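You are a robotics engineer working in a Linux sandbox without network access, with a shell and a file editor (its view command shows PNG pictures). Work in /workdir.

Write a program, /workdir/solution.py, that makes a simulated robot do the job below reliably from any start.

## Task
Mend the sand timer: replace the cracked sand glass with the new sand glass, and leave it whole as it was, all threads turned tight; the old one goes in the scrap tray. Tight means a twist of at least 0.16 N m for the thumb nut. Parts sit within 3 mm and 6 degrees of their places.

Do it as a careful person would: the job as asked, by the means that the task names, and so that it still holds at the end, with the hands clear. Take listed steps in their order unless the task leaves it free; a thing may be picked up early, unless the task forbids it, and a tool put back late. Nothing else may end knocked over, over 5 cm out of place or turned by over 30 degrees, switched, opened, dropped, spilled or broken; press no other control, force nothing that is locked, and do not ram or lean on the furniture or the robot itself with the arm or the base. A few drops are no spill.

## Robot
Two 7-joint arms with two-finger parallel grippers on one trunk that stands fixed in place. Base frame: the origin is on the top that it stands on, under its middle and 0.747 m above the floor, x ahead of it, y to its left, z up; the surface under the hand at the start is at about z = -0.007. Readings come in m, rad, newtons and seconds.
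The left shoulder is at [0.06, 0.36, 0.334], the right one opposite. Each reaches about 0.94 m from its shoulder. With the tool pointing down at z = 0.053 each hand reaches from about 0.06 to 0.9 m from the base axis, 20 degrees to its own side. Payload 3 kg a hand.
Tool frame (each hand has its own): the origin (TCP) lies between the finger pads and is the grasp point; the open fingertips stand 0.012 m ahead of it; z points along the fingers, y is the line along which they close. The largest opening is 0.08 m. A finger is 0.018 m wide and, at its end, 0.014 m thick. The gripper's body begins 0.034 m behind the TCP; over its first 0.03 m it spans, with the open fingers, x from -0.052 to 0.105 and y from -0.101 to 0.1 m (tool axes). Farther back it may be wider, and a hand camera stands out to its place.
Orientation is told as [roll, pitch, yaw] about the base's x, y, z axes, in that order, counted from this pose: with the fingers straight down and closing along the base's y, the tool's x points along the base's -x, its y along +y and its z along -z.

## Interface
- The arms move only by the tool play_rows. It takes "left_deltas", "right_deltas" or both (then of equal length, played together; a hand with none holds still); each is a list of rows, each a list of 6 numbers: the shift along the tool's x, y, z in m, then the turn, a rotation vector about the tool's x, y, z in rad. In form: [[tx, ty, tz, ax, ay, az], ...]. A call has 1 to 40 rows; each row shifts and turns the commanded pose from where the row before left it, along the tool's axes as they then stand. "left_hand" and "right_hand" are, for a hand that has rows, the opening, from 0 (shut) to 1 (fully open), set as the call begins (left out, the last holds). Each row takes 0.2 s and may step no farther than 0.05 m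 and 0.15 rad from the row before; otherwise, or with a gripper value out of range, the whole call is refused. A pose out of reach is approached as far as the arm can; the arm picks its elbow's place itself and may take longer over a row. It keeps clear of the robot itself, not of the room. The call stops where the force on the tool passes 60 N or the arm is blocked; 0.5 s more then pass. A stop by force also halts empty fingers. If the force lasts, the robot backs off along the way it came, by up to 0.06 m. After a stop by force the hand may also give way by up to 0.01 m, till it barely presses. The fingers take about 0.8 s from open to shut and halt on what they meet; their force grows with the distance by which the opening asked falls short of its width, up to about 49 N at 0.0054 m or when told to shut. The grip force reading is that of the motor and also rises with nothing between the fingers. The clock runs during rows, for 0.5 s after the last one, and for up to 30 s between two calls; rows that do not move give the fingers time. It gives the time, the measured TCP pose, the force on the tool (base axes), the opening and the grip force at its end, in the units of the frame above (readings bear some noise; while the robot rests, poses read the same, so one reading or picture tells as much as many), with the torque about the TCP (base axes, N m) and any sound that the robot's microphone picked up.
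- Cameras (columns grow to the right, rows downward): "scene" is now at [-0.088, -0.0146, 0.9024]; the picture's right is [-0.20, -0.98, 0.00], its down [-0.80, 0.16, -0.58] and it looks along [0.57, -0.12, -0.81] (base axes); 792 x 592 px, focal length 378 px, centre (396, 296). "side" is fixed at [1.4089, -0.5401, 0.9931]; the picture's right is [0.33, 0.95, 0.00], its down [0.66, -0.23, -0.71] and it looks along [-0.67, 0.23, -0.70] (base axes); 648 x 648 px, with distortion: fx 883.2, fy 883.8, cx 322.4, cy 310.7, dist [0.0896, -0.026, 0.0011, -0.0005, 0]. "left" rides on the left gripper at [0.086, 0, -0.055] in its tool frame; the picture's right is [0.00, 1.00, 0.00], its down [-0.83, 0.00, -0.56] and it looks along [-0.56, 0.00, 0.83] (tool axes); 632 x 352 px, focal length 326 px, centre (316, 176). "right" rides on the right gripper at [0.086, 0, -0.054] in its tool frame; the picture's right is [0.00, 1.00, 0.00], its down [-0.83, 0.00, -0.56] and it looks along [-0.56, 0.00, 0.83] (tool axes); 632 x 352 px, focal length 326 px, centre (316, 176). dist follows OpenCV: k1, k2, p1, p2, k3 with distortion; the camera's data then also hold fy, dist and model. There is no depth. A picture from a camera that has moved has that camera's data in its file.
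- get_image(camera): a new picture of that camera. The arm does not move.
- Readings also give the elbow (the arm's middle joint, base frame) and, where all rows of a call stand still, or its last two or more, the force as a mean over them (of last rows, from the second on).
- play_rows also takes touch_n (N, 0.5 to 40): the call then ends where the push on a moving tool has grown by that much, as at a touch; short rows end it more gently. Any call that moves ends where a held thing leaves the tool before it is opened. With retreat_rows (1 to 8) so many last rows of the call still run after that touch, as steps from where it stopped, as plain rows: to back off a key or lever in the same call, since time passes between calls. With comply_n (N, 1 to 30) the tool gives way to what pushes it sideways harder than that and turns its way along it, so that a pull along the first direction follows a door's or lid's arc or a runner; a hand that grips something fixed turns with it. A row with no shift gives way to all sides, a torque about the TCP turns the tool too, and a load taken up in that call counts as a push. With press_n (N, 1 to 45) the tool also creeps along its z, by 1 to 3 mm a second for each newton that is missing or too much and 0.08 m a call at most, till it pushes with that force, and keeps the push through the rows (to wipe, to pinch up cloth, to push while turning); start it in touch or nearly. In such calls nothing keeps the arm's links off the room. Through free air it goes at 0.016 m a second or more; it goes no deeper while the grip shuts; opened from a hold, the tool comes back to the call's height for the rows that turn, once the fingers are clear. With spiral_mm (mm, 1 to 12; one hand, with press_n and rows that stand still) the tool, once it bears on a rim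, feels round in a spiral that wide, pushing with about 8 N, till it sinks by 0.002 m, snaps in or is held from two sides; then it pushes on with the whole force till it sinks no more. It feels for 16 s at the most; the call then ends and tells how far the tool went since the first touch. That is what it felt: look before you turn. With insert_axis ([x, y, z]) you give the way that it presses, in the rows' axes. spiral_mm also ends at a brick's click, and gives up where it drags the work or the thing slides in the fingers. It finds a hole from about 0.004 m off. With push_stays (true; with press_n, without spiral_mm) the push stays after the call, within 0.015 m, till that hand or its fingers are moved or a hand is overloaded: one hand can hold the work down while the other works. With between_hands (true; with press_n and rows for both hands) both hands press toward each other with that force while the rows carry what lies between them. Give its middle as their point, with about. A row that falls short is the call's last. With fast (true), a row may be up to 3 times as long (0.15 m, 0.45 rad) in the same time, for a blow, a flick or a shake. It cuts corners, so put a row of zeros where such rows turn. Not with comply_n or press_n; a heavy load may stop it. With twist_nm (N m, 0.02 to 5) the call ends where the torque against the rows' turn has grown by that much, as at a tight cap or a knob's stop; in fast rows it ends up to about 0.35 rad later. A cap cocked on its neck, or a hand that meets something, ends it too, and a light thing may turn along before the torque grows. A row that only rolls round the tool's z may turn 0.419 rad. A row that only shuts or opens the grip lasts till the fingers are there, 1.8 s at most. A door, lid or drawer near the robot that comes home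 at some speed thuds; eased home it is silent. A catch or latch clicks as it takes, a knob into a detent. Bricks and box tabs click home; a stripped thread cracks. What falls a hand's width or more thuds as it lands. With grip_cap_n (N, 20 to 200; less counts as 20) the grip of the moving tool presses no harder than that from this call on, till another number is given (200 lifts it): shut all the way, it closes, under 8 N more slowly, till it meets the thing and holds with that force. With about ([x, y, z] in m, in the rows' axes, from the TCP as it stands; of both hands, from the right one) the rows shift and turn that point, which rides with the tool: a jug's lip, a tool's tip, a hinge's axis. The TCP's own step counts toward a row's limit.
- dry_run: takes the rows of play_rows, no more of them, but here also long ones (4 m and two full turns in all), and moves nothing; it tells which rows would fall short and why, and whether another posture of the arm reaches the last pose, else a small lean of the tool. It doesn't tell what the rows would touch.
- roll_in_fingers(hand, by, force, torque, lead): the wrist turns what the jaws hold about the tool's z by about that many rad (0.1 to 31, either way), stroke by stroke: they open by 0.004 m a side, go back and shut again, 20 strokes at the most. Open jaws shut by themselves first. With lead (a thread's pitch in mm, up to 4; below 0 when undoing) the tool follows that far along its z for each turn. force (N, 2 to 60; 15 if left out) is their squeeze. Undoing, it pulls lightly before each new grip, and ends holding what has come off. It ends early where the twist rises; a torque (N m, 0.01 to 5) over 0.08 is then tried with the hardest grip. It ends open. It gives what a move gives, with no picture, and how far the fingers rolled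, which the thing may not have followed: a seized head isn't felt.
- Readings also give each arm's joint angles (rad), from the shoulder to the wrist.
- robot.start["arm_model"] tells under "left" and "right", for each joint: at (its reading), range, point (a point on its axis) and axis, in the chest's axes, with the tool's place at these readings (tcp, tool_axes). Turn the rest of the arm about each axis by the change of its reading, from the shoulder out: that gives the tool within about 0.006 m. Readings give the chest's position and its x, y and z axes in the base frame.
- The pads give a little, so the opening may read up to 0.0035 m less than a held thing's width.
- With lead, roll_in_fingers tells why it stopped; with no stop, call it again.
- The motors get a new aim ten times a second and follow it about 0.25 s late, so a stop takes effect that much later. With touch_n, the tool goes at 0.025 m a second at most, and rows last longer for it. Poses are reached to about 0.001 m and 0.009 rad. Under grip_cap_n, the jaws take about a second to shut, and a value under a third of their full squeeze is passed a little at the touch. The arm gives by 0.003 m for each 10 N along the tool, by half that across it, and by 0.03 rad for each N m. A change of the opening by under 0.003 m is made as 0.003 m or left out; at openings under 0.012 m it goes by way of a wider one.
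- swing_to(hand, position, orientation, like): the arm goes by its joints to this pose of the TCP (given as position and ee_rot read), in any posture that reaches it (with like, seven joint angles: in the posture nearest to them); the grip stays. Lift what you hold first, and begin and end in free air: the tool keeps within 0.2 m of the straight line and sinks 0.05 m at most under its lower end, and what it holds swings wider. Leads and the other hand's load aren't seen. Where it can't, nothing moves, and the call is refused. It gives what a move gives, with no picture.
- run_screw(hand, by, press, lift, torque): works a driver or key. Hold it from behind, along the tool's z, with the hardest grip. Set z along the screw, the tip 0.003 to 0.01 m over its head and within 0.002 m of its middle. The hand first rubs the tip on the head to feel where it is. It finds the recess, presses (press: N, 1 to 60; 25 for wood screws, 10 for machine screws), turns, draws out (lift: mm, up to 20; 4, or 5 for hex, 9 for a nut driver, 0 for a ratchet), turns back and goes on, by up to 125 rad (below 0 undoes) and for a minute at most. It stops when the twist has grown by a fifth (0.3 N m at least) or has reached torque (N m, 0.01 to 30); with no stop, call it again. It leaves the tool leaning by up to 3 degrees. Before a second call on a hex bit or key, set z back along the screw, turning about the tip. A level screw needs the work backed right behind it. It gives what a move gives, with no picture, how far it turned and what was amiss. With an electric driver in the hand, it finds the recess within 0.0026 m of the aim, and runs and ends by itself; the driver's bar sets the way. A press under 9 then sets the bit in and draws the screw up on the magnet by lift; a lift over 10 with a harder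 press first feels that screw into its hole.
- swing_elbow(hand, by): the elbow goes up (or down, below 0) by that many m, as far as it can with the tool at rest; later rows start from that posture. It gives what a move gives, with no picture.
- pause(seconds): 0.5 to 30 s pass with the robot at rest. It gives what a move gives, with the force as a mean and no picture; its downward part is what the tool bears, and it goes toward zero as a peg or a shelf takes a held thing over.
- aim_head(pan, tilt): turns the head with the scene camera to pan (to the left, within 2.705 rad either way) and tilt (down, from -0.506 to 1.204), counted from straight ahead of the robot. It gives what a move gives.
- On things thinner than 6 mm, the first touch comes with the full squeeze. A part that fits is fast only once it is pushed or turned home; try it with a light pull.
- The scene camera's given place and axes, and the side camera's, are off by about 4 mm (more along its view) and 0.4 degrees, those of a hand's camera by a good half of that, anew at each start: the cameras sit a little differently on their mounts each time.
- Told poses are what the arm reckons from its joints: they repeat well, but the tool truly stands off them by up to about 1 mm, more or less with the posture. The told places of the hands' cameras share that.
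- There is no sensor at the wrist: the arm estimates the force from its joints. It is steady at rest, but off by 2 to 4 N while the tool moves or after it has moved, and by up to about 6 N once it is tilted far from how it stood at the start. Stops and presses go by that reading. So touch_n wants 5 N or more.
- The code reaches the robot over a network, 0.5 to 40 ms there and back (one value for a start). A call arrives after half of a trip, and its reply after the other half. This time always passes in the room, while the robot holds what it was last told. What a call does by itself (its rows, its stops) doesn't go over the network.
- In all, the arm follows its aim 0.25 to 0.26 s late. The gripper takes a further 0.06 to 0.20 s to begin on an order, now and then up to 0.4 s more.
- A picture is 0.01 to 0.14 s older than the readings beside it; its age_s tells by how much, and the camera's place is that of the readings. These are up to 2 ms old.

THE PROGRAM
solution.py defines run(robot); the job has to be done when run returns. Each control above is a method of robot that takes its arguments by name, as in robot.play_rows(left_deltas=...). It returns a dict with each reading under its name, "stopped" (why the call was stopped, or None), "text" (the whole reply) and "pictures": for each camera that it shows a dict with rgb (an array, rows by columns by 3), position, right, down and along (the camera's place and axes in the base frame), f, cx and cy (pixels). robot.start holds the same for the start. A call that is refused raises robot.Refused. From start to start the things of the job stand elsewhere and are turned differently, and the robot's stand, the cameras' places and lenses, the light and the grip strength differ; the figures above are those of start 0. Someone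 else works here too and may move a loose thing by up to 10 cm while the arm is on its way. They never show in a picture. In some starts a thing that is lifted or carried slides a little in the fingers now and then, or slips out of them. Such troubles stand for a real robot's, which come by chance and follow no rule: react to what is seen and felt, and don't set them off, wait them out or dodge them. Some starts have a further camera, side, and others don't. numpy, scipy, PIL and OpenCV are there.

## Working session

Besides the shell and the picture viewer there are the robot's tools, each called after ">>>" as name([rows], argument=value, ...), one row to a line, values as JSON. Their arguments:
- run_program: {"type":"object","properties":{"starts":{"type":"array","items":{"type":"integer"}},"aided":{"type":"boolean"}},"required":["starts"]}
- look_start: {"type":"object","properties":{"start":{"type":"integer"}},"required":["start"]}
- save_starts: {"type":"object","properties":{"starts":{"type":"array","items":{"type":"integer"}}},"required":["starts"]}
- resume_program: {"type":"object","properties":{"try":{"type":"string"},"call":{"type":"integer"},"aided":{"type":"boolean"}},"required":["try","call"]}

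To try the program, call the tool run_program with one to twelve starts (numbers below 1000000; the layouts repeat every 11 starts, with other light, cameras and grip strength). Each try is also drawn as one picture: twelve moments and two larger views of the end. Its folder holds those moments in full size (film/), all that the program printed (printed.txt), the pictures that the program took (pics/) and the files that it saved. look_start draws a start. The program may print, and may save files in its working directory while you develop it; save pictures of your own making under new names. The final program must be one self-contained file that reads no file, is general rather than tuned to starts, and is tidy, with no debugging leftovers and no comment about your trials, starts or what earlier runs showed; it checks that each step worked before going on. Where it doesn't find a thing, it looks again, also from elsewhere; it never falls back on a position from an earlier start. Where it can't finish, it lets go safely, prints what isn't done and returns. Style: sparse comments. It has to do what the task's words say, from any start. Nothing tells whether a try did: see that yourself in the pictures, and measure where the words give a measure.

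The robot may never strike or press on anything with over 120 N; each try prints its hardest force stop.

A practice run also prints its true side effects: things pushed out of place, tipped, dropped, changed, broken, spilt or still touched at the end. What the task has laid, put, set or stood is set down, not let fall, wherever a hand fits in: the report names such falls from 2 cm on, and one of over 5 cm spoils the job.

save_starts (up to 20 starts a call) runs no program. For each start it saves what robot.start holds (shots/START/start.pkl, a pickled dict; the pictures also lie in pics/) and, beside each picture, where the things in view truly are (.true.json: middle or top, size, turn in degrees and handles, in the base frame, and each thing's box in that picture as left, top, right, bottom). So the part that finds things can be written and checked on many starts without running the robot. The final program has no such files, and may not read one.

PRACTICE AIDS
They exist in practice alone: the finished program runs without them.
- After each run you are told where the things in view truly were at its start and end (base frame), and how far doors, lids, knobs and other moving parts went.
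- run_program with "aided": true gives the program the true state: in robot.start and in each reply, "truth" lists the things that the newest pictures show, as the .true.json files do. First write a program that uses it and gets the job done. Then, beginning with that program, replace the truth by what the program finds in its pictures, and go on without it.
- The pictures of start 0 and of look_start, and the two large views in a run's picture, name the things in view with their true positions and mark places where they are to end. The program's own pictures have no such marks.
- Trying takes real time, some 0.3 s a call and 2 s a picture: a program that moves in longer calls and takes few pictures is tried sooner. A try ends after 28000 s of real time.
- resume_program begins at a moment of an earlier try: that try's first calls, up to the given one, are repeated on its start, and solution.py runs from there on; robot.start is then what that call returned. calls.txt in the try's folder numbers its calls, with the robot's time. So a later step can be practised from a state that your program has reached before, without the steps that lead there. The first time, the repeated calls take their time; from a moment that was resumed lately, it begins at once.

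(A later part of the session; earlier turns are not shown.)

```bash
cd /workdir; cat src/f_job.py
```

```text
# ---------------------------------------------------------------- the job

PITCH, THREAD, STROKE, TIGHT = 0.001, 0.0061, 2 * Arm.TWIST, 0.16
ANY_HEADING = np.arange(24) * TURN / 24
LEANING = turn_y(-0.95)
Hold = namedtuple("Hold", "cost hand width opening held")


class Job:
    def __init__(self, robot):
        self.robot, self.readings = robot, dict(robot.start)
        self.arms = [Arm(robot, self.readings, side) for side in ("left", "right")]
        self.frame = Thing("timer", FRAME, 0.058, 0.183, 0.36, TURN / 3)
        self.tray = Thing("scrap tray", TRAY, 0.1, 0.03, 0.5, math.pi)
        self.board = Thing("spares board", BOARD, 0.16, 0.014, 0.4, math.pi)
        self.nuts = [Thing(f"{which} thumb nut", NUT, 0.012, NUT_H, 0.45, 0, 0.0165, 0.023, 0.003)
                     for which in ("first", "second", "third")]
        self.plate = Thing("top plate", PLATE, 0.058, PLATE_H, 0.45, TURN / 3, 0.0237, 0.0258, 0.008)
        self.cup = Thing("cup", CUP, 0.025, CUP_H, 0.45, 0, 0.014, 0.0484, 0.0043)
        self.old = Thing("cracked glass", GLASS, 0.024, GLASS_H, 0.28, 0, 0.118, 0.03, 0.007)
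        self.new = Thing("new glass", GLASS + SAND, 0.024, GLASS_H, 0.35, 0, 0.118, 0.03, 0.007)
        for nut, post in zip(self.nuts, POSTS):
            nut.belongs(post + UP * NUT_Z, (0, 90, 180), [NUT_Z])
            nut.girths += [(0.005, nut.width, 180), (0.015, nut.width, 180)]
        self.plate.belongs(UP * PLATE_Z, (0, 17, 160, 180), [PLATE_Z, STUD_Z])
        self.cup.belongs(UP * CUP_Z, (0, 25, 90), [CUP_Z, SEAT_Z])
        for glass in (self.old, self.new):
            glass.belongs(UP * SEAT_Z, (0, 15, 70, 90), [SEAT_Z])
            glass.girths += [(0.087, 0.046, 180), (0.029, 0.046, 180)]
        self.things = [self.frame, self.tray, self.board, self.plate, self.cup, self.old, self.new] + self.nuts
        self.fitted = {part: 0.0 for part in [self.old, self.cup, self.plate] + self.nuts}
        self.twists, self.missed, self.scrapped = {}, [], False
        self.bench = self.arm = self.home = None

    # -------- what stands where

    def where(self, thing):
        if thing in self.fitted:
            return self.frame.pose @ upright(thing.seat + UP * self.fitted[thing])
        return thing.pose

    def model(self, thing, rough=False):
        """The solids by which a thing is known; the timer's loose-fitting parts only serve for a rough search."""
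        if thing is not self.frame:
            return thing.solids
        solids = list(FRAME)
        for part, rise in self.fitted.items():
            if part in self.nuts:
                solids += moved(NUT, part.seat + UP * rise)
            elif part is self.plate and rough:
                solids += moved(DISC, part.seat)
            elif part in (self.plate, self.cup):
                solids += blind(moved(part.solids, part.seat))
        return solids

    def obstacles(self, but=None):
        left_out = [but, *self.fitted] + [arm.load for arm in self.arms]
        return [t.pose.apply(t.hull) for t in self.things if t.pose is not None and t not in left_out]

    def clearance(self, pose, but=None, arm=None, pad=0.015):
        return self.bench.clearance((arm or self.arm).underside(pose), self.obstacles(but), pad)

    def raised(self, pose, arm=None):
        """A pose lifted clear of whatever stands under the arm."""
        rise = np.clip(0.01 - self.clearance(pose, arm=arm), 0, max(self.bench.z + 0.45 - pose.p[2], 0))
        return Pose(pose.p + UP * rise, pose.R)

    def head_view(self, pan=None):
        if pan is not None:
            self.readings.update(self.robot.aim_head(pan=pan, tilt=0.95))
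        return View(self.robot.get_image(camera="scene")["pictures"]["scene"])

    def survey(self):
        for arm in self.arms:
            self.retire(arm)
        whole = self.model(self.frame, True)
        middle = np.array([0.5, 0.0, 0.0])
        for pan in (None, 0.0, -0.5, 0.5):
            view = self.head_view(pan)
            score, pose = search(view, whole, middle, 0.6, yaws(TURN / 3, 0.5), keep=6)[0]
            if score > self.frame.sure:
                self.frame.pose, self.bench = pose, Bench(view, pose.p)
                self.tray.pose, self.new.pose = (self.spot_from_afar(view, thing) for thing in (self.tray, self.new))
                if self.tray.pose and self.new.pose:
                    score, pose = search(view, BOARD, self.new.pose.p, 0.12, yaws(math.pi, 0.06))[0]
                    self.board.pose = pose if score > self.board.sure else None
                    self.bench.map_out([self.frame, self.tray], self.new, self.board)
                    return
        raise Trouble("the timer, the tray and the new glass aren't all to be seen")

    def spot_from_afar(self, view, thing):
        found = search(view, self.model(thing, True), np.array([0.5, 0, self.bench.z]), 0.6, thing.turns, keep=10)
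        found = [(score, pose) for score, pose in found if score > 0.9 * thing.sure]
        if thing is self.tray:
            rim = TRAY[0].profile
            found = [(score + 0.5 * self.bench.shows(self.bench.top, pose.apply(rim * [1.4, 1.3, 0.5])).mean()
                      - 0.5 * self.bench.shows(self.bench.top, pose.apply(rim * [0.6, 0.6, 0.5])).mean(), pose)
                     for score, pose in found]
        if thing is not self.frame:
            found = [(score, pose) for score, pose in found if np.linalg.norm(pose.p - self.frame.pose.p) > 0.05]
        return max(found, key=FIRST)[1] if found else None

    def look(self):
        view = self.arm.look()
        if self.arm.load:
            for s in self.arm.load.solids:
                view.cover((view.hand @ self.arm.held).apply(
                    s.at + np.concatenate([ring(r + 0.002, z) for r, z in s.profile])))
        return view

    def recognise(self, view, thing, radius=0.008):
        """Move a thing to where a picture shows it, if that is within radius of its last place."""
        pose, solids = thing.pose, self.model(thing, radius > 0.02)
        if radius > 0.02:
            rises = (-0.008, 0.0, 0.008) if radius > 0.1 else (0.0,)
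            pose = search(view, solids, pose.p, radius, thing.turns, rises, 6)[0][1]
        score, pose = search(view, solids, pose.p, 0.008, [pose.R @ R for R in yaws(thing.period, 0.05)], keep=3)[0]
        if score < thing.sure:
            return False
        yaw = thing.pose.yaw + wrap(pose.yaw - thing.pose.yaw, thing.period or TURN)
        pose = upright(np.r_[pose.p[:2], thing.pose.p[2]], yaw)
        thing.pose = refine([view], solids, pose, [0.003, 0.003, 0, 0, 0, 0.05 * bool(thing.period)])[0]
        return True

    def overlooking(self, p, twist, height=0.34):
        """High over a place, leaning so that the camera looks nearly straight down; the elbow stays in front."""
        arm = self.arm
        outward = 0.07 * math.cos(twist - arm.sign * math.pi / 4)
        reach = np.clip(arm.reach(p) + outward, 0.32 + 0.48 * height, 0.73) - outward
        return arm.twisted(arm.around(reach, arm.bearing(p), self.bench.z + height), twist).nudged([0, 0, 0, 0, 0.35, 0])

    def seek(self, thing):
        """Look for a thing from high up and from several sides, then with the head."""
        for twist in np.array([0.8, 2.3, -0.8]) * self.arm.sign:
            self.travel(self.overlooking(thing.pose.p, twist))
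            if self.recognise(self.look(), thing, 0.14):
                return
        if thing.rests:
            raise thing.doubt("isn't where it was")
        self.retire(self.arm)
        pose = self.spot_from_afar(self.head_view(), thing)
        if pose is None:
            raise Trouble(f"the {thing.name} isn't to be seen")
        thing.pose = upright(np.r_[pose.p[:2], thing.pose.p[2]], pose.yaw)

    def sight(self, thing, station):
        """Go to station(), a pose near the thing, until the thing is seen from there where it is thought to be."""
        for _ in range(5):
            self.travel(station())
            view, before = self.look(), thing.pose
            if not self.recognise(view, thing):
                if not self.recognise(view, thing, 0.04):
                    self.seek(thing)
            elif np.linalg.norm(thing.pose.p - before.p) < 0.006:
                return view
        raise thing.doubt("can't be made out")

    def pinpoint(self, thing, station):
        """Come to station() by way of a view at right angles, since a camera is sure only across its view."""
        arm, solids = self.arm, self.model(thing)
        for _ in range(3):
            first = self.sight(thing, lambda: self.raised(station().nudged([0, 0, 0, 0, 0, arm.aside(station())])))
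            self.travel(station())
            views, pose = [first, self.look()], thing.pose
            if thing is not self.frame:
                shifts = np.outer(np.arange(-14, 15) * 0.001, unit(first.camera.p - pose.apply(UP * thing.height / 2)))
                pose = Pose(pose.p + shifts[views[1].scan(solids, pose, shifts, 2.5).argmax()], pose.R)
            pose = refine(views, solids, pose, [0.003, 0.003, 0.001, 0, 0, 0.05 * bool(thing.period)])[0]
            if min(view.score(solids, pose) for view in views) > 0.8 * thing.sure:
                level = abs(pose.p[2] - thing.pose.p[2]) < 0.002
                thing.pose = Pose(np.r_[pose.p[:2], thing.pose.p[2]], pose.R) if level else pose
                return views
            self.seek(thing)
        raise thing.doubt("can't be made out")

    # -------- getting about

    @staticmethod
    def outside(arm, pose):
        """The same wrist pose with the arm stretched out over the work, where it is free to lean and straighten."""
        above = arm.twisted(arm.around(0.62, arm.bearing(pose.p), 0.33), arm.twist(pose))
        return Pose(above.p, above.R @ turn_z(-pose.yaw) @ pose.R)

    def retire(self, arm):
        goal = arm.twisted(arm.around(0.52, 0.5 * arm.sign, 0.42), arm.sign * math.pi / 4)
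        if np.linalg.norm(arm.aim.p - goal.p) < 0.01:
            return
        if arm.aim.tilt > 0.5:
            self.travel(self.outside(arm, arm.aim), arm)
        if self.arm:
            self.travel(goal, arm)
        else:
            arm.move(goal, 0.045, 0.02)

    def travel(self, goal, arm=None):
        """Go to a pose, no higher than it takes to clear everything on the way."""
        arm = arm or self.arm
        start = arm.aim
        if np.linalg.norm((goal.p - start.p)[:2]) > 0.015 or abs(arm.twist(goal) - arm.twist(start)) > 0.1:
            way = np.array([self.raised(pose, arm).p for pose in arm.path(start, goal, 30)])
            spans = np.linalg.norm(way[:, None, :2] - way[:, :2], axis=2)
            heights = (way[:, 2] - 0.8 * np.maximum(spans - 0.03, 0)).max(1)
            arm.rise_to(heights[0])
            arm.square_elbow()
            arm.glide(Pose(np.r_[goal.p[:2], heights[-1]], goal.R), 0.035, heights)
            arm.square_elbow()
        arm.move(goal, 0.03, 0.002)

    def roomiest(self, p, headings, but=None):
        """The hand's pose at p, out of several headings, with the most room and the least twist."""
        poses = [upright(p, heading) for heading in headings]
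        poses = [pose for pose in poses if abs(self.arm.twist(pose)) <= Arm.TWIST + 0.05]
        return max(poses, key=lambda pose: min(self.clearance(pose, but), 0.02)
                   - 0.002 * abs(self.arm.twist(pose) - self.arm.sign * 0.4))

    def use(self, *places):
        """Work with the arm that reaches these places best."""
        def strain(arm):
            reaches = np.array([arm.reach(p) for p in places])
            return np.abs(reaches - 0.5).max() + (reaches.max() > 0.77) - 0.12 * (arm is self.arm)

        best, idle = sorted(self.arms, key=strain)
        self.retire(idle)
        self.switch_to(best)

    def switch_to(self, arm):
        if arm is not self.arm:
            for each in self.arms:
                self.retire(each)
            self.arm = arm
        if not arm.calibrated:
            self.calibrate()

    def calibrate(self):
        """Find how the hand's camera really sits, from three sides of the timer and a touch on it."""
        arm, frame = self.arm, self.frame
        solids = self.model(frame)
        for _ in range(3):
            self.seek(frame)
            self.travel(arm.twisted(frame.pose.apply(UP * 0.245), TURN / 3))
            views = [self.look()]
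            for _ in range(2):
                arm.roll(-TURN / 3)
                views.append(self.look())
            turns = [frame.pose.R @ turn_z(a) for a in (-0.06, 0, 0.06)]
            found = [search(v, solids, frame.pose.p, 0.018, turns, np.arange(-5, 6) * 0.003)[0] for v in views]
            if min(score for score, _ in found) > frame.sure:
                break
        else:
            raise Trouble("the timer can't be made out")
        terms = np.concatenate([np.c_[np.eye(3), -v.camera.R] for v in views] + [np.c_[np.zeros((3, 3)), np.eye(3) / 10]])
        x = np.linalg.lstsq(terms, np.concatenate([pose.p for _, pose in found] + [np.zeros(3)]), rcond=None)[0]
        arm.mount = upright(x[3:])
        for view in views:
            view.camera = view.camera @ arm.mount
        pose, rest = refine(views, solids, Pose(x[:3], found[0][1].R), [0.003] * 3 + [0, 0, 0.05], [0.002] * 3 + [0.005] * 3)
        table = frame.pose.p[2] if any(a.calibrated for a in self.arms) else self.feel_table(pose)
        arm.mount = arm.mount @ rest @ upright(UP @ views[0].camera.R * (table - pose.p[2]))
        frame.pose = upright(np.r_[pose.p[:2], table], pose.yaw)
        arm.calibrated = True

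    def feel_table(self, timer):
        arm, knob = self.arm, PLATE_Z + PLATE_H + Arm.TIP
        arm.jaws(0.0)
        arm.move(Pose(timer.apply(UP * (knob + 0.014)), arm.pose.R), 0.02, 0.002)
        if arm.lower(upright(timer.apply(UP * (knob - 0.016)))) < 0.001:
            raise Trouble("the timer's knob isn't felt where it is seen")
        table = arm.pose.p[2] - knob
        arm.rise_to(table + knob + 0.04)
        self.bench.z = table
        for thing, height in ((self.tray, 0), (self.board, 0), (self.new, 0.008)):
            if thing.pose:
                thing.pose.p[2] = table + height
        return table

    # -------- taking and setting down

    def headings(self, part):
        """Parts in the timer are held between two posts; so is the plate, which shows two of its holes then."""
        if part in self.fitted or part is self.plate:
            return self.where(part).yaw + np.arange(3) * TURN / 3
        return ANY_HEADING

    def grasp(self, part):
        arm = self.arm
        arm.jaws(0.0)
        if abs(arm.read("opening") - part.width + 0.001) > 0.004:
            arm.jaws(part.opening)
            return False
        part.pose = self.where(part)
        held = arm.pose.inverse() @ part.pose
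        arm.load, arm.held = part, upright(held.p * [1, 0, 1], held.yaw)
        return True

    def take(self, part):
        arm = self.arm
        if part in self.nuts and part in self.fitted:
            return self.unscrew(part)
        landmark = self.frame if part in self.fitted else part

        def station():
            p = self.where(part).apply(UP * part.grip)
            return self.roomiest(p, self.headings(part), landmark).nudged([0, 0, 0.06, 0, 0, 0])

        arm.jaws(max(part.opening, 0.035))
        self.pinpoint(landmark, station)
        hand = upright(self.where(part).apply(UP * part.grip), arm.aim.yaw)
        arm.move(hand.nudged([0, 0, 0.02, 0, 0, 0]), 0.02, 0.0007)
        if arm.lower(hand) > 0.002 or not self.grasp(part):
            raise part.doubt("can't be gripped")
        self.fitted.pop(part, None)
        arm.shift(UP * 0.024, 8)
        arm.shift(UP * 0.02, 2)

    def gauge(self):
        """Measure how the load sits in the fingers; it may have slid down in them."""
        arm, part = self.arm, self.arm.load
        view = arm.look()
        view.camera = view.hand.inverse() @ view.camera
        shifts = np.array([(x, 0, z) for x in np.arange(-12, 13) for z in np.arange(-28, 9)]) * 5e-4
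        scores = view.scan(part.solids, arm.held, shifts, 2.0) - np.abs(shifts) @ [25, 0, 6]
        pose = Pose(arm.held.p + shifts[scores.argmax()], arm.held.R)
        pose = refine([view], part.solids, pose, [3e-4, 2e-4, 0.002, 0.01, 0.01, 0.05 * bool(part.period)])[0]
        if view.score(part.solids, pose) > part.sure:
            arm.held = pose

    def set_down(self, goal, leeway):
        """Lower the load onto a pose and let go; if it is held up on the way, lift it again and say so."""
        arm = self.arm
        hand = goal @ arm.held.inverse()
        top = max(arm.pose.p[2], hand.p[2] + leeway + 0.004)
        arm.move(Pose(np.r_[hand.p[:2], top], hand.R), 0.02, 0.001)
        arm.move(hand.nudged([0, 0, leeway + 0.004, 0, 0, 0]), 0.015, 0.0004)
        if arm.lower(hand.nudged([0, 0, -0.004, 0, 0, 0])) > 0.0065:
            self.gauge()
        if (arm.pose @ arm.held).p[2] - goal.p[2] > 0.003:
            arm.rise_to(top, 0.01)
            return False
        self.let_go()
        return True

    def offset(self, view, part, pose, rises=(0.0,)):
        """How far from a pose a part between the open fingers is seen, in the hand's axes."""
        play = (part.opening - part.width) / 2 + 0.0015
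        shifts = np.array([(x, y, z) for x in np.arange(-5, 6) * 5e-4 for y in np.arange(-play, play, 5e-4) for z in rises])
        return shifts[view.scan(part.solids, pose, shifts @ view.hand.R.T, 2.0).argmax()]

    def let_go(self):
        """Open the fingers and draw them off. A part may cling to a pad: a dip wipes it off, a new grip centres it."""
        arm, part, lift = self.arm, self.arm.load, 0.012
        part.pose, away = arm.pose @ arm.held, arm.aim.R[:, 2]
        for attempt in range(5):
            arm.load = None
            arm.jaws(part.opening)
            arm.shift(-away * 0.001)
            arm.shift(away * (lift + 0.001), 3)
            _, aside, rise = self.offset(arm.look(), part, part.pose, (0.0, lift))
            if not rise and (abs(aside) < 0.0012 or attempt > 0):
                return
            arm.shift(-away * lift, 4)
            arm.jaws(part.width - 0.001)
            arm.load = part
        raise Trouble(f"the {part.name} clings to the fingers")

    def free_place(self, part, hulls, stances=(), margin=0.0):
        """The best bare place for a part, turned as the hand is to be; stances are further hand poses that need room."""
        arm, bench, radius = self.arm, self.bench, part.radius + margin
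        places = bench.cells[::2, ::2].reshape(-1, 3) * FLAT + UP * bench.z
        gap = np.min([apart(places, hull) for hull in hulls], axis=0) - radius
        room = bench.room[::2, ::2].ravel() - radius
        reach = np.linalg.norm(places[:, :2] - arm.shoulder, axis=1)
        distance = np.linalg.norm(places - self.frame.pose.p, axis=1)
        cost = (distance + 3 * np.maximum(np.abs(reach - 0.53) - 0.15, 0) + 4 * np.maximum(0.06 - room, 0)
                + 3 * np.maximum(0.04 - gap, 0) + 4 * np.maximum(0.14 + radius / 2 - distance, 0))
        usable = np.flatnonzero((gap > 0.015) & (room > 0.015) & (reach > 0.29) & (reach < 0.76) & (places[:, 0] > 0.2))
        twists = sorted(np.linspace(-2.2, 2.2, 15), key=lambda twist: abs(twist - 0.4 * arm.sign))

        def clear(hand, pad):
            return bench.clearance(np.r_[arm.body(hand), arm.fingertips(hand, part.opening + 0.006)], hulls, pad) > 0.01

        for _, k, pad in sorted((cost[k] - 12 * pad, k, pad) for k in usable for pad in (0.028, 0.016, 0.008)):
            for twist in twists:
                spot = arm.twisted(places[k], twist)
                hands = [spot @ stance for stance in stances]
                if (all(map(arm.at_ease, hands)) and all(clear(hand, pad) for hand in hands + [spot @ upright(UP * part.grip)])
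                        and all(map(arm.reaches, hands))):
                    return spot
        return None

    def put(self, part, place, heading):
        arm = self.arm
        goal = upright(place, heading + arm.held.yaw)
        self.travel((goal @ arm.held.inverse()).nudged([0, 0, 0.045, 0, 0, 0]))
        self.gauge()
        if not self.set_down(goal, 0.004):
            self.bench.room[np.linalg.norm(self.bench.cells - place, axis=2) < part.radius + 0.04] = 0
            raise Trouble(f"the {part.name} can't be set down")
        part.pose = upright(np.r_[part.pose.p[:2], place[2]], part.pose.yaw)
        arm.shift(UP * 0.04, 3)

    def park(self, part):
        """Set a part aside, leaving room for the larger ones that are still to come and for the glass in the tray."""
        hulls = self.obstacles() + [self.tray.pose.apply(self.old.hull)]
        for later in (self.plate, self.cup):
            if later in self.fitted and self.old in self.fitted and later.radius > part.radius:
                spot = self.free_place(later, hulls)
                hulls += [spot.p + ring(max(later.radius, 0.043), later.height)] if spot else []
        spot = self.free_place(part, hulls) or self.free_place(part, self.obstacles())
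        if not spot:
            raise Stuck(f"there is no room for the {part.name}")
        self.put(part, spot.p, spot.yaw)

    def scrap(self, part):
        arm, tray = self.arm, self.tray
        self.sight(tray, lambda: self.raised(arm.twisted(tray.pose.apply(UP * 0.18), arm.sign * 0.8) @ upright([-0.04, 0, 0])))
        place = tray.pose.apply(UP * 0.004)
        self.put(part, place, self.roomiest(place + UP * part.grip, ANY_HEADING, tray).yaw)

    def fit(self, part):
        """Set the glass, the cup or the plate in its place in the timer."""
        arm, frame = self.arm, self.frame

        def station():
            p = frame.pose.apply(UP * (frame.height + 0.012 - arm.held.p[2]))
            return self.roomiest(p, frame.pose.yaw + np.arange(3) * TURN / 3, frame)

        for _ in range(4):
            self.pinpoint(frame, station)
            hand = arm.aim
            self.gauge()
            yaw = hand.yaw + arm.held.yaw
            if part.period:
                yaw += wrap(frame.pose.yaw - yaw, part.period)
            leeway = 0.021 if part is self.plate else 0.01
            if self.set_down(upright(frame.pose.apply(part.seat), yaw), leeway):
                self.fitted[part] = 0.0
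                arm.rise_to(frame.pose.p[2] + 0.23)
                return
        raise part.doubt("doesn't go into its place")
```

```bash
cd /workdir; cat src/g_nuts.py
```

```text
    # -------- the nuts

    def at_nut(self, nut, twist, above=0.0):
        return self.arm.twisted(self.where(nut).apply(UP * (nut.grip + above)), twist)

    def inward(self, nut):
        return -unit(self.frame.pose.R @ (nut.seat * FLAT))

    def nut_rise(self, nut, views):
        """How high a nut stands over its seat in two crossed views."""
        pose, shifts = self.where(nut), np.outer(np.arange(-16, 17) * 2.5e-4, UP)
        pose = Pose(pose.p + shifts[sum(view.scan(NUT, pose, shifts, 2.0) for view in views).argmax()], pose.R)
        pose = refine(views, NUT, pose, [5e-4, 5e-4, 0.002, 0, 0, 0])[0]
        if max(view.score(NUT, pose) for view in views) < 0.7 * nut.sure:
            raise nut.doubt("isn't seen on its stud")
        return self.frame.pose.local(pose.p)[2] - NUT_Z

    def reach_nut(self, nut, twist):
        arm = self.arm
        arm.jaws(nut.opening)
        views = self.pinpoint(self.frame, lambda: self.at_nut(nut, twist, 0.045))
        rise = self.nut_rise(nut, views)
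        if abs(rise - self.fitted[nut]) > 0.0008:
            self.fitted[nut] = max(rise, 0.0)
        arm.move(self.at_nut(nut, twist, 0.02), 0.015, 0.001)
        if arm.lower(self.at_nut(nut, twist)) > 0.002:
            raise Trouble(f"the fingers don't go round the {nut.name}")

    def follow(self, part, views):
        """Find the timer again round the part that is between the fingers; returns how far it has swung."""
        before, axis = self.frame.pose, part.seat * FLAT
        rough, fine = (moved(self.model(self.frame, flag), -axis) for flag in (True, False))
        pivot = np.r_[self.arm.pose.p[:2], before.p[2]]
        for span in (0.7, math.pi):
            turns = [turn_z(before.yaw + a) for a in np.arange(-span, span, 0.05)]
            poses = [refine(views, rough, pose, [0.002, 0.002, 0.001, 0, 0, 0.05])[0]
                     for view in views for _, pose in search(view, rough, pivot, 0.003, turns, keep=3)[:1]]
            score, pose = max(((np.mean([v.score(rough, pose) for v in views]), pose) for pose in poses), key=FIRST)
            if score > self.frame.sure:
                pose = refine(views, fine, Pose(np.r_[pose.p[:2], pivot[2]], pose.R), [0.001, 0.001, 0, 0, 0, 0.02])[0]
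                self.frame.pose = pose @ upright(-axis)
                return wrap(pose.yaw - before.yaw)
        raise Trouble("the timer is lost from sight")

    def pinch(self, nut):
        if abs(self.arm.jaws(0.0) - nut.width) > 0.004:
            raise Trouble(f"the {nut.name} can't be gripped")

    def grip_nut(self, nut):
        """A light push down and toward the middle keeps all three feet on the table, so the timer doesn't swing."""
        arm = self.arm
        arm.move(upright(self.at_nut(nut, 0).p, arm.aim.yaw), 0.005)
        self.pinch(nut)
        arm.shift(0.0008 * self.inward(nut) - 0.0016 * UP)

    def turn_nut(self, nut, angle, **options):
        stopped = self.arm.roll(angle, UP * angle / TURN * PITCH, **options)
        if stopped:
            raise Trouble(f"the {nut.name} doesn't turn: {stopped}")
        self.fitted[nut] = float(np.clip(self.fitted[nut] + angle / TURN * PITCH, 0, THREAD))

    def free_nut(self, nut):
        """Open the fingers till the nut stands midway between them; returns that picture."""
        arm = self.arm
        for _ in range(4):
            arm.jaws(nut.opening)
            view = self.look()
            if abs(self.offset(view, nut, upright(np.r_[arm.pose.p[:2], self.where(nut).p[2]]))[1]) < 0.0019:
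                return view
            arm.jaws(nut.width - 0.001)
        raise Trouble(f"the {nut.name} clings to the fingers")

    def regrip(self, nut, twist):
        """Let a nut go and wind the wrist back; returns the timer's swing and the nut's height as they are seen."""
        arm = self.arm
        arm.shift((arm.pose.p - arm.aim.p) * FLAT)
        views = [self.free_nut(nut)]
        arm.wind(twist, UP * (self.at_nut(nut, 0).p[2] - arm.pose.p[2]))
        views.append(self.look())
        return self.follow(nut, views), self.nut_rise(nut, views)

    def unscrew(self, nut):
        """Run a nut up its stud and lift it off. Strokes are short until the timer is seen not to swing along."""
        self.reach_nut(nut, -Arm.TWIST)
        if self.fitted[nut] > THREAD - 0.0008 and self.lift_nut(nut):
            return
        left, angle, swung = THREAD - self.fitted[nut] + 0.5 * PITCH, TURN / 12, 0.0
        for _ in range(24):
            self.grip_nut(nut)
            self.turn_nut(nut, angle)
            swing, rise = self.regrip(nut, -Arm.TWIST)
            left = max(left - (angle - swing) / TURN * PITCH, THREAD - rise - 0.0008)
            if left < 0 and self.lift_nut(nut):
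                return
            angle, swung = (STROKE, swung) if abs(swing) < 0.15 else (TURN / 12, swung + abs(swing))
            if swung > 0.9:
                break
        raise Trouble(f"the {nut.name} doesn't come off")

    def lift_nut(self, nut):
        """Lift a nut a little, and on if the timer is felt and seen to stay behind."""
        arm, plate = self.arm, self.where(self.plate)
        arm.move(upright(self.at_nut(nut, 0).p, arm.aim.yaw), 0.005, 0.0007)
        if not self.grasp(nut):
            return False
        rise, idle, height = self.fitted.pop(nut), arm.read("ft_force")[2], arm.aim.p[2]

        def plate_seen():
            view = self.look()
            return max(view.score(DISC, pose) for pose in (plate, refine([view], DISC, plate, [0.001, 0.001, 0, 0, 0, 0])[0]))

        before = plate_seen()
        for _ in range(2):
            arm.shift(UP * 0.006, 3)
            if idle - arm.read("ft_force")[2] > 6:
                break
        else:
            if plate_seen() > 0.6 * before:
                arm.shift(UP * 0.022, 4)
                return True
        arm.shift(UP * (height - 0.002 - arm.aim.p[2]), 5)
        self.fitted[nut], arm.load = rise, None
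        self.regrip(nut, -Arm.TWIST)
        return False

    def start_nut(self, nut):
        """Set the held nut on its stud and give it its first turn."""
        arm, frame = self.arm, self.frame
        self.pinpoint(frame, lambda: arm.twisted(frame.pose.apply(nut.seat + UP * (0.035 + nut.grip)), Arm.TWIST))
        self.gauge()
        hand = upright(frame.pose.apply(nut.seat + UP * THREAD), arm.aim.yaw + arm.held.yaw) @ arm.held.inverse()
        arm.move(hand.nudged([0, 0, 0.007, 0, 0, 0]), 0.01, 0.0005)
        if arm.lower(hand.nudged([0, 0, -0.003, 0, 0, 0])) > 0.0055:
            raise nut.doubt("doesn't go onto its stud")
        arm.shift(0.0006 * self.inward(nut) - 0.0008 * UP)
        self.fitted[nut], arm.load = THREAD, None
        self.turn_nut(nut, -STROKE, about=arm.held.p)
        self.regrip(nut, Arm.TWIST)

    def screw_on(self, nut):
        """Run a nut down its stud to just short of its seat."""
        if nut in self.fitted and not nut.astray:
            self.reach_nut(nut, Arm.TWIST)
        else:
            self.carry(nut, self.start_nut, self.frame)
        for count in range(14):
            flats = min(math.floor(12 * self.fitted[nut] / PITCH - 1.5), 9)
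            if flats <= 0:
                return self.arm.shift(UP * 0.045, 3)
            self.grip_nut(nut)
            self.turn_nut(nut, -flats * TURN / 12)
            swing, rise = self.regrip(nut, Arm.TWIST)
            self.fitted[nut] -= swing / TURN * PITCH
            self.fitted[nut] = float(np.clip(self.fitted[nut], rise - 0.0007, rise + 0.0007))
            if swing < -0.3 and rise < PITCH:
                self.fitted[nut] = 0.0
            if count > 2 and rise > THREAD - PITCH:
                break
        self.arm.shift(UP * 0.045, 3)
        self.unscrew(nut)
        raise Trouble(f"the {nut.name} doesn't run down its thread")

    # -------- with both hands

    def turn_timer(self, yaw):
        """Lift the timer a little by its knob and set it down turned, and nearer to where it first stood."""
        arm, frame, plate = self.arm, self.frame, self.plate

        def missing():
            return wrap(yaw - frame.pose.yaw)

        def station():
            poses = [self.where(plate) @ upright(UP * (plate.grip + 0.048), k * TURN / 6) for k in range(6)]
            poses = [pose for pose in poses if abs(arm.twist(pose)) < Arm.TWIST]
            return min(poses, key=lambda pose: abs(arm.twist(pose) + missing() / 2))

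        for _ in range(4):
            if abs(missing()) < 0.06:
                return
            arm.jaws(plate.width + 0.006)
            self.pinpoint(frame, station)
            hand = upright(self.where(plate).apply(UP * (plate.grip + 0.001)), arm.aim.yaw)
            arm.move(hand.nudged([0, 0, 0.02, 0, 0, 0]), 0.015, 0.0007)
            if arm.lower(hand) > 0.002 or abs(arm.jaws(0.0) - plate.width) > 0.004:
                raise Trouble("the timer's knob can't be gripped")
            angle, by = missing(), (self.home.p - frame.pose.p) * FLAT
            by *= np.linalg.norm(by) < 0.04
            arm.shift(UP * 0.01, 4)
            arm.roll(angle, by, rate=0.12)
            arm.lower(hand)
            frame.pose = upright(frame.pose.p + by, yaw)
            arm.jaws(plate.width + 0.006)
            self.follow(plate, [self.look()])
            arm.shift(UP * 0.045, 3)
        raise Trouble("the timer can't be turned")

    def beside(self, timer, nut, heading, back=0.0):
        """The helping hand's pose with its fingers on both sides of a nut; it leans away from the working hand."""
        return (upright(timer.apply(nut.seat + UP * self.fitted[nut]), heading)
                @ Pose(np.array([-0.004 - back, 0, 0.019 + back / 3]), LEANING))

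    def stance(self, nut):
        """Which arm steadies the timer for a nut, at which other nut, and how the timer has to stand for that."""
        options = []
        for helper, worker in (self.arms, self.arms[::-1]):
            other = self.nuts[(self.nuts.index(nut) - helper.sign) % 3]
            slant = math.atan2(*(nut.seat - other.seat)[1::-1])
            for angle in (0.95, 0.7, 1.2, 0.45):
                heading = helper.bearing(self.frame.pose.p) - helper.sign * angle
                timer = upright(self.frame.pose.p, heading - slant)
                room = min(self.clearance(self.beside(timer, other, heading, back), self.frame, helper, 0.035)
                           for back in (0, 0.03, 0.06, 0.13))
                cost = (100 * max(0.015 - room, 0) + 10 * max(worker.reach(timer.p) - 0.65, 0)
                        + abs(angle - 0.95) + 0.1 * (worker is not self.arm))
                options.append((cost, worker, helper, other, slant, timer))
        return min(options, key=FIRST)[1:]

    def steadied(self, nut, work, sense):
        """The timer is too light to bear a twist, so the other hand steadies it at the next nut and feels the twist there."""
        worker, helper, other, slant, timer = self.stance(nut)
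        frame = self.frame
        self.switch_to(worker)
        self.turn_timer(timer.yaw)
        self.reach_nut(nut, worker.twist(upright(self.where(nut).p, frame.pose.yaw + slant + (6 - sense) * TURN / 12)))
        heading = frame.pose.yaw + slant
        ready = self.beside(frame.pose, other, heading, 0.13)
        helper.jaws(0.04)
        if helper.aim.tilt < 0.5:
            self.travel(self.outside(helper, ready), helper)
        self.travel(ready, helper)
        try:
            helper.move(self.beside(frame.pose, other, heading, 0.025), 0.02, 0.001)
            helper.move(self.beside(frame.pose, other, heading), 0.005, 0.001)
            idle, lever = np.array(helper.read("ft_force")), sense * np.cross(frame.pose.R @ (nut.seat - other.seat), UP)
            helper.jaws(other.width + 0.003)
            work(nut, lambda: float((helper.read("ft_force") - idle) @ lever))
        finally:
            helper.jaws(0.04)
            helper.move(ready, 0.02)
        worker.shift(UP * 0.045, 3)

    def loosen(self, nut, felt):
        """Undo a nut till felt(), the twist on it, is gone."""
        arm = self.arm
        start = arm.twist(arm.aim)
        for stroke in range(8):
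            self.pinch(nut)
            self.turn_nut(nut, TURN / 6, rate=0.07)
            twist = felt()
            arm.jaws(nut.opening)
            if stroke and twist < TIGHT:
                return
            arm.wind(start)
        raise Trouble(f"the {nut.name} doesn't come loose")

    def tighten(self, nut, felt):
        """Turn a nut in short strokes till felt(), the twist on it, is well over what counts as tight."""
        arm = self.arm
        start, wanted = arm.twist(arm.aim), 2 * TIGHT
        for _ in range(20):
            self.pinch(nut)
            twist = 0.0
            while twist < 2 * TIGHT and start - arm.twist(arm.aim) < TURN / 6 - 0.01:
                self.turn_nut(nut, -TURN / (36 if twist < 0.3 * TIGHT else 72))
                twist = max(twist, felt())
            arm.jaws(nut.opening)
            if twist >= wanted:
                self.twists[nut], self.fitted[nut] = twist, 0.0
                return
            if twist > TIGHT:
                wanted = max(0.85 * wanted, 1.2 * TIGHT)
            arm.wind(start)
        raise Trouble(f"the {nut.name} doesn't get tight")
```

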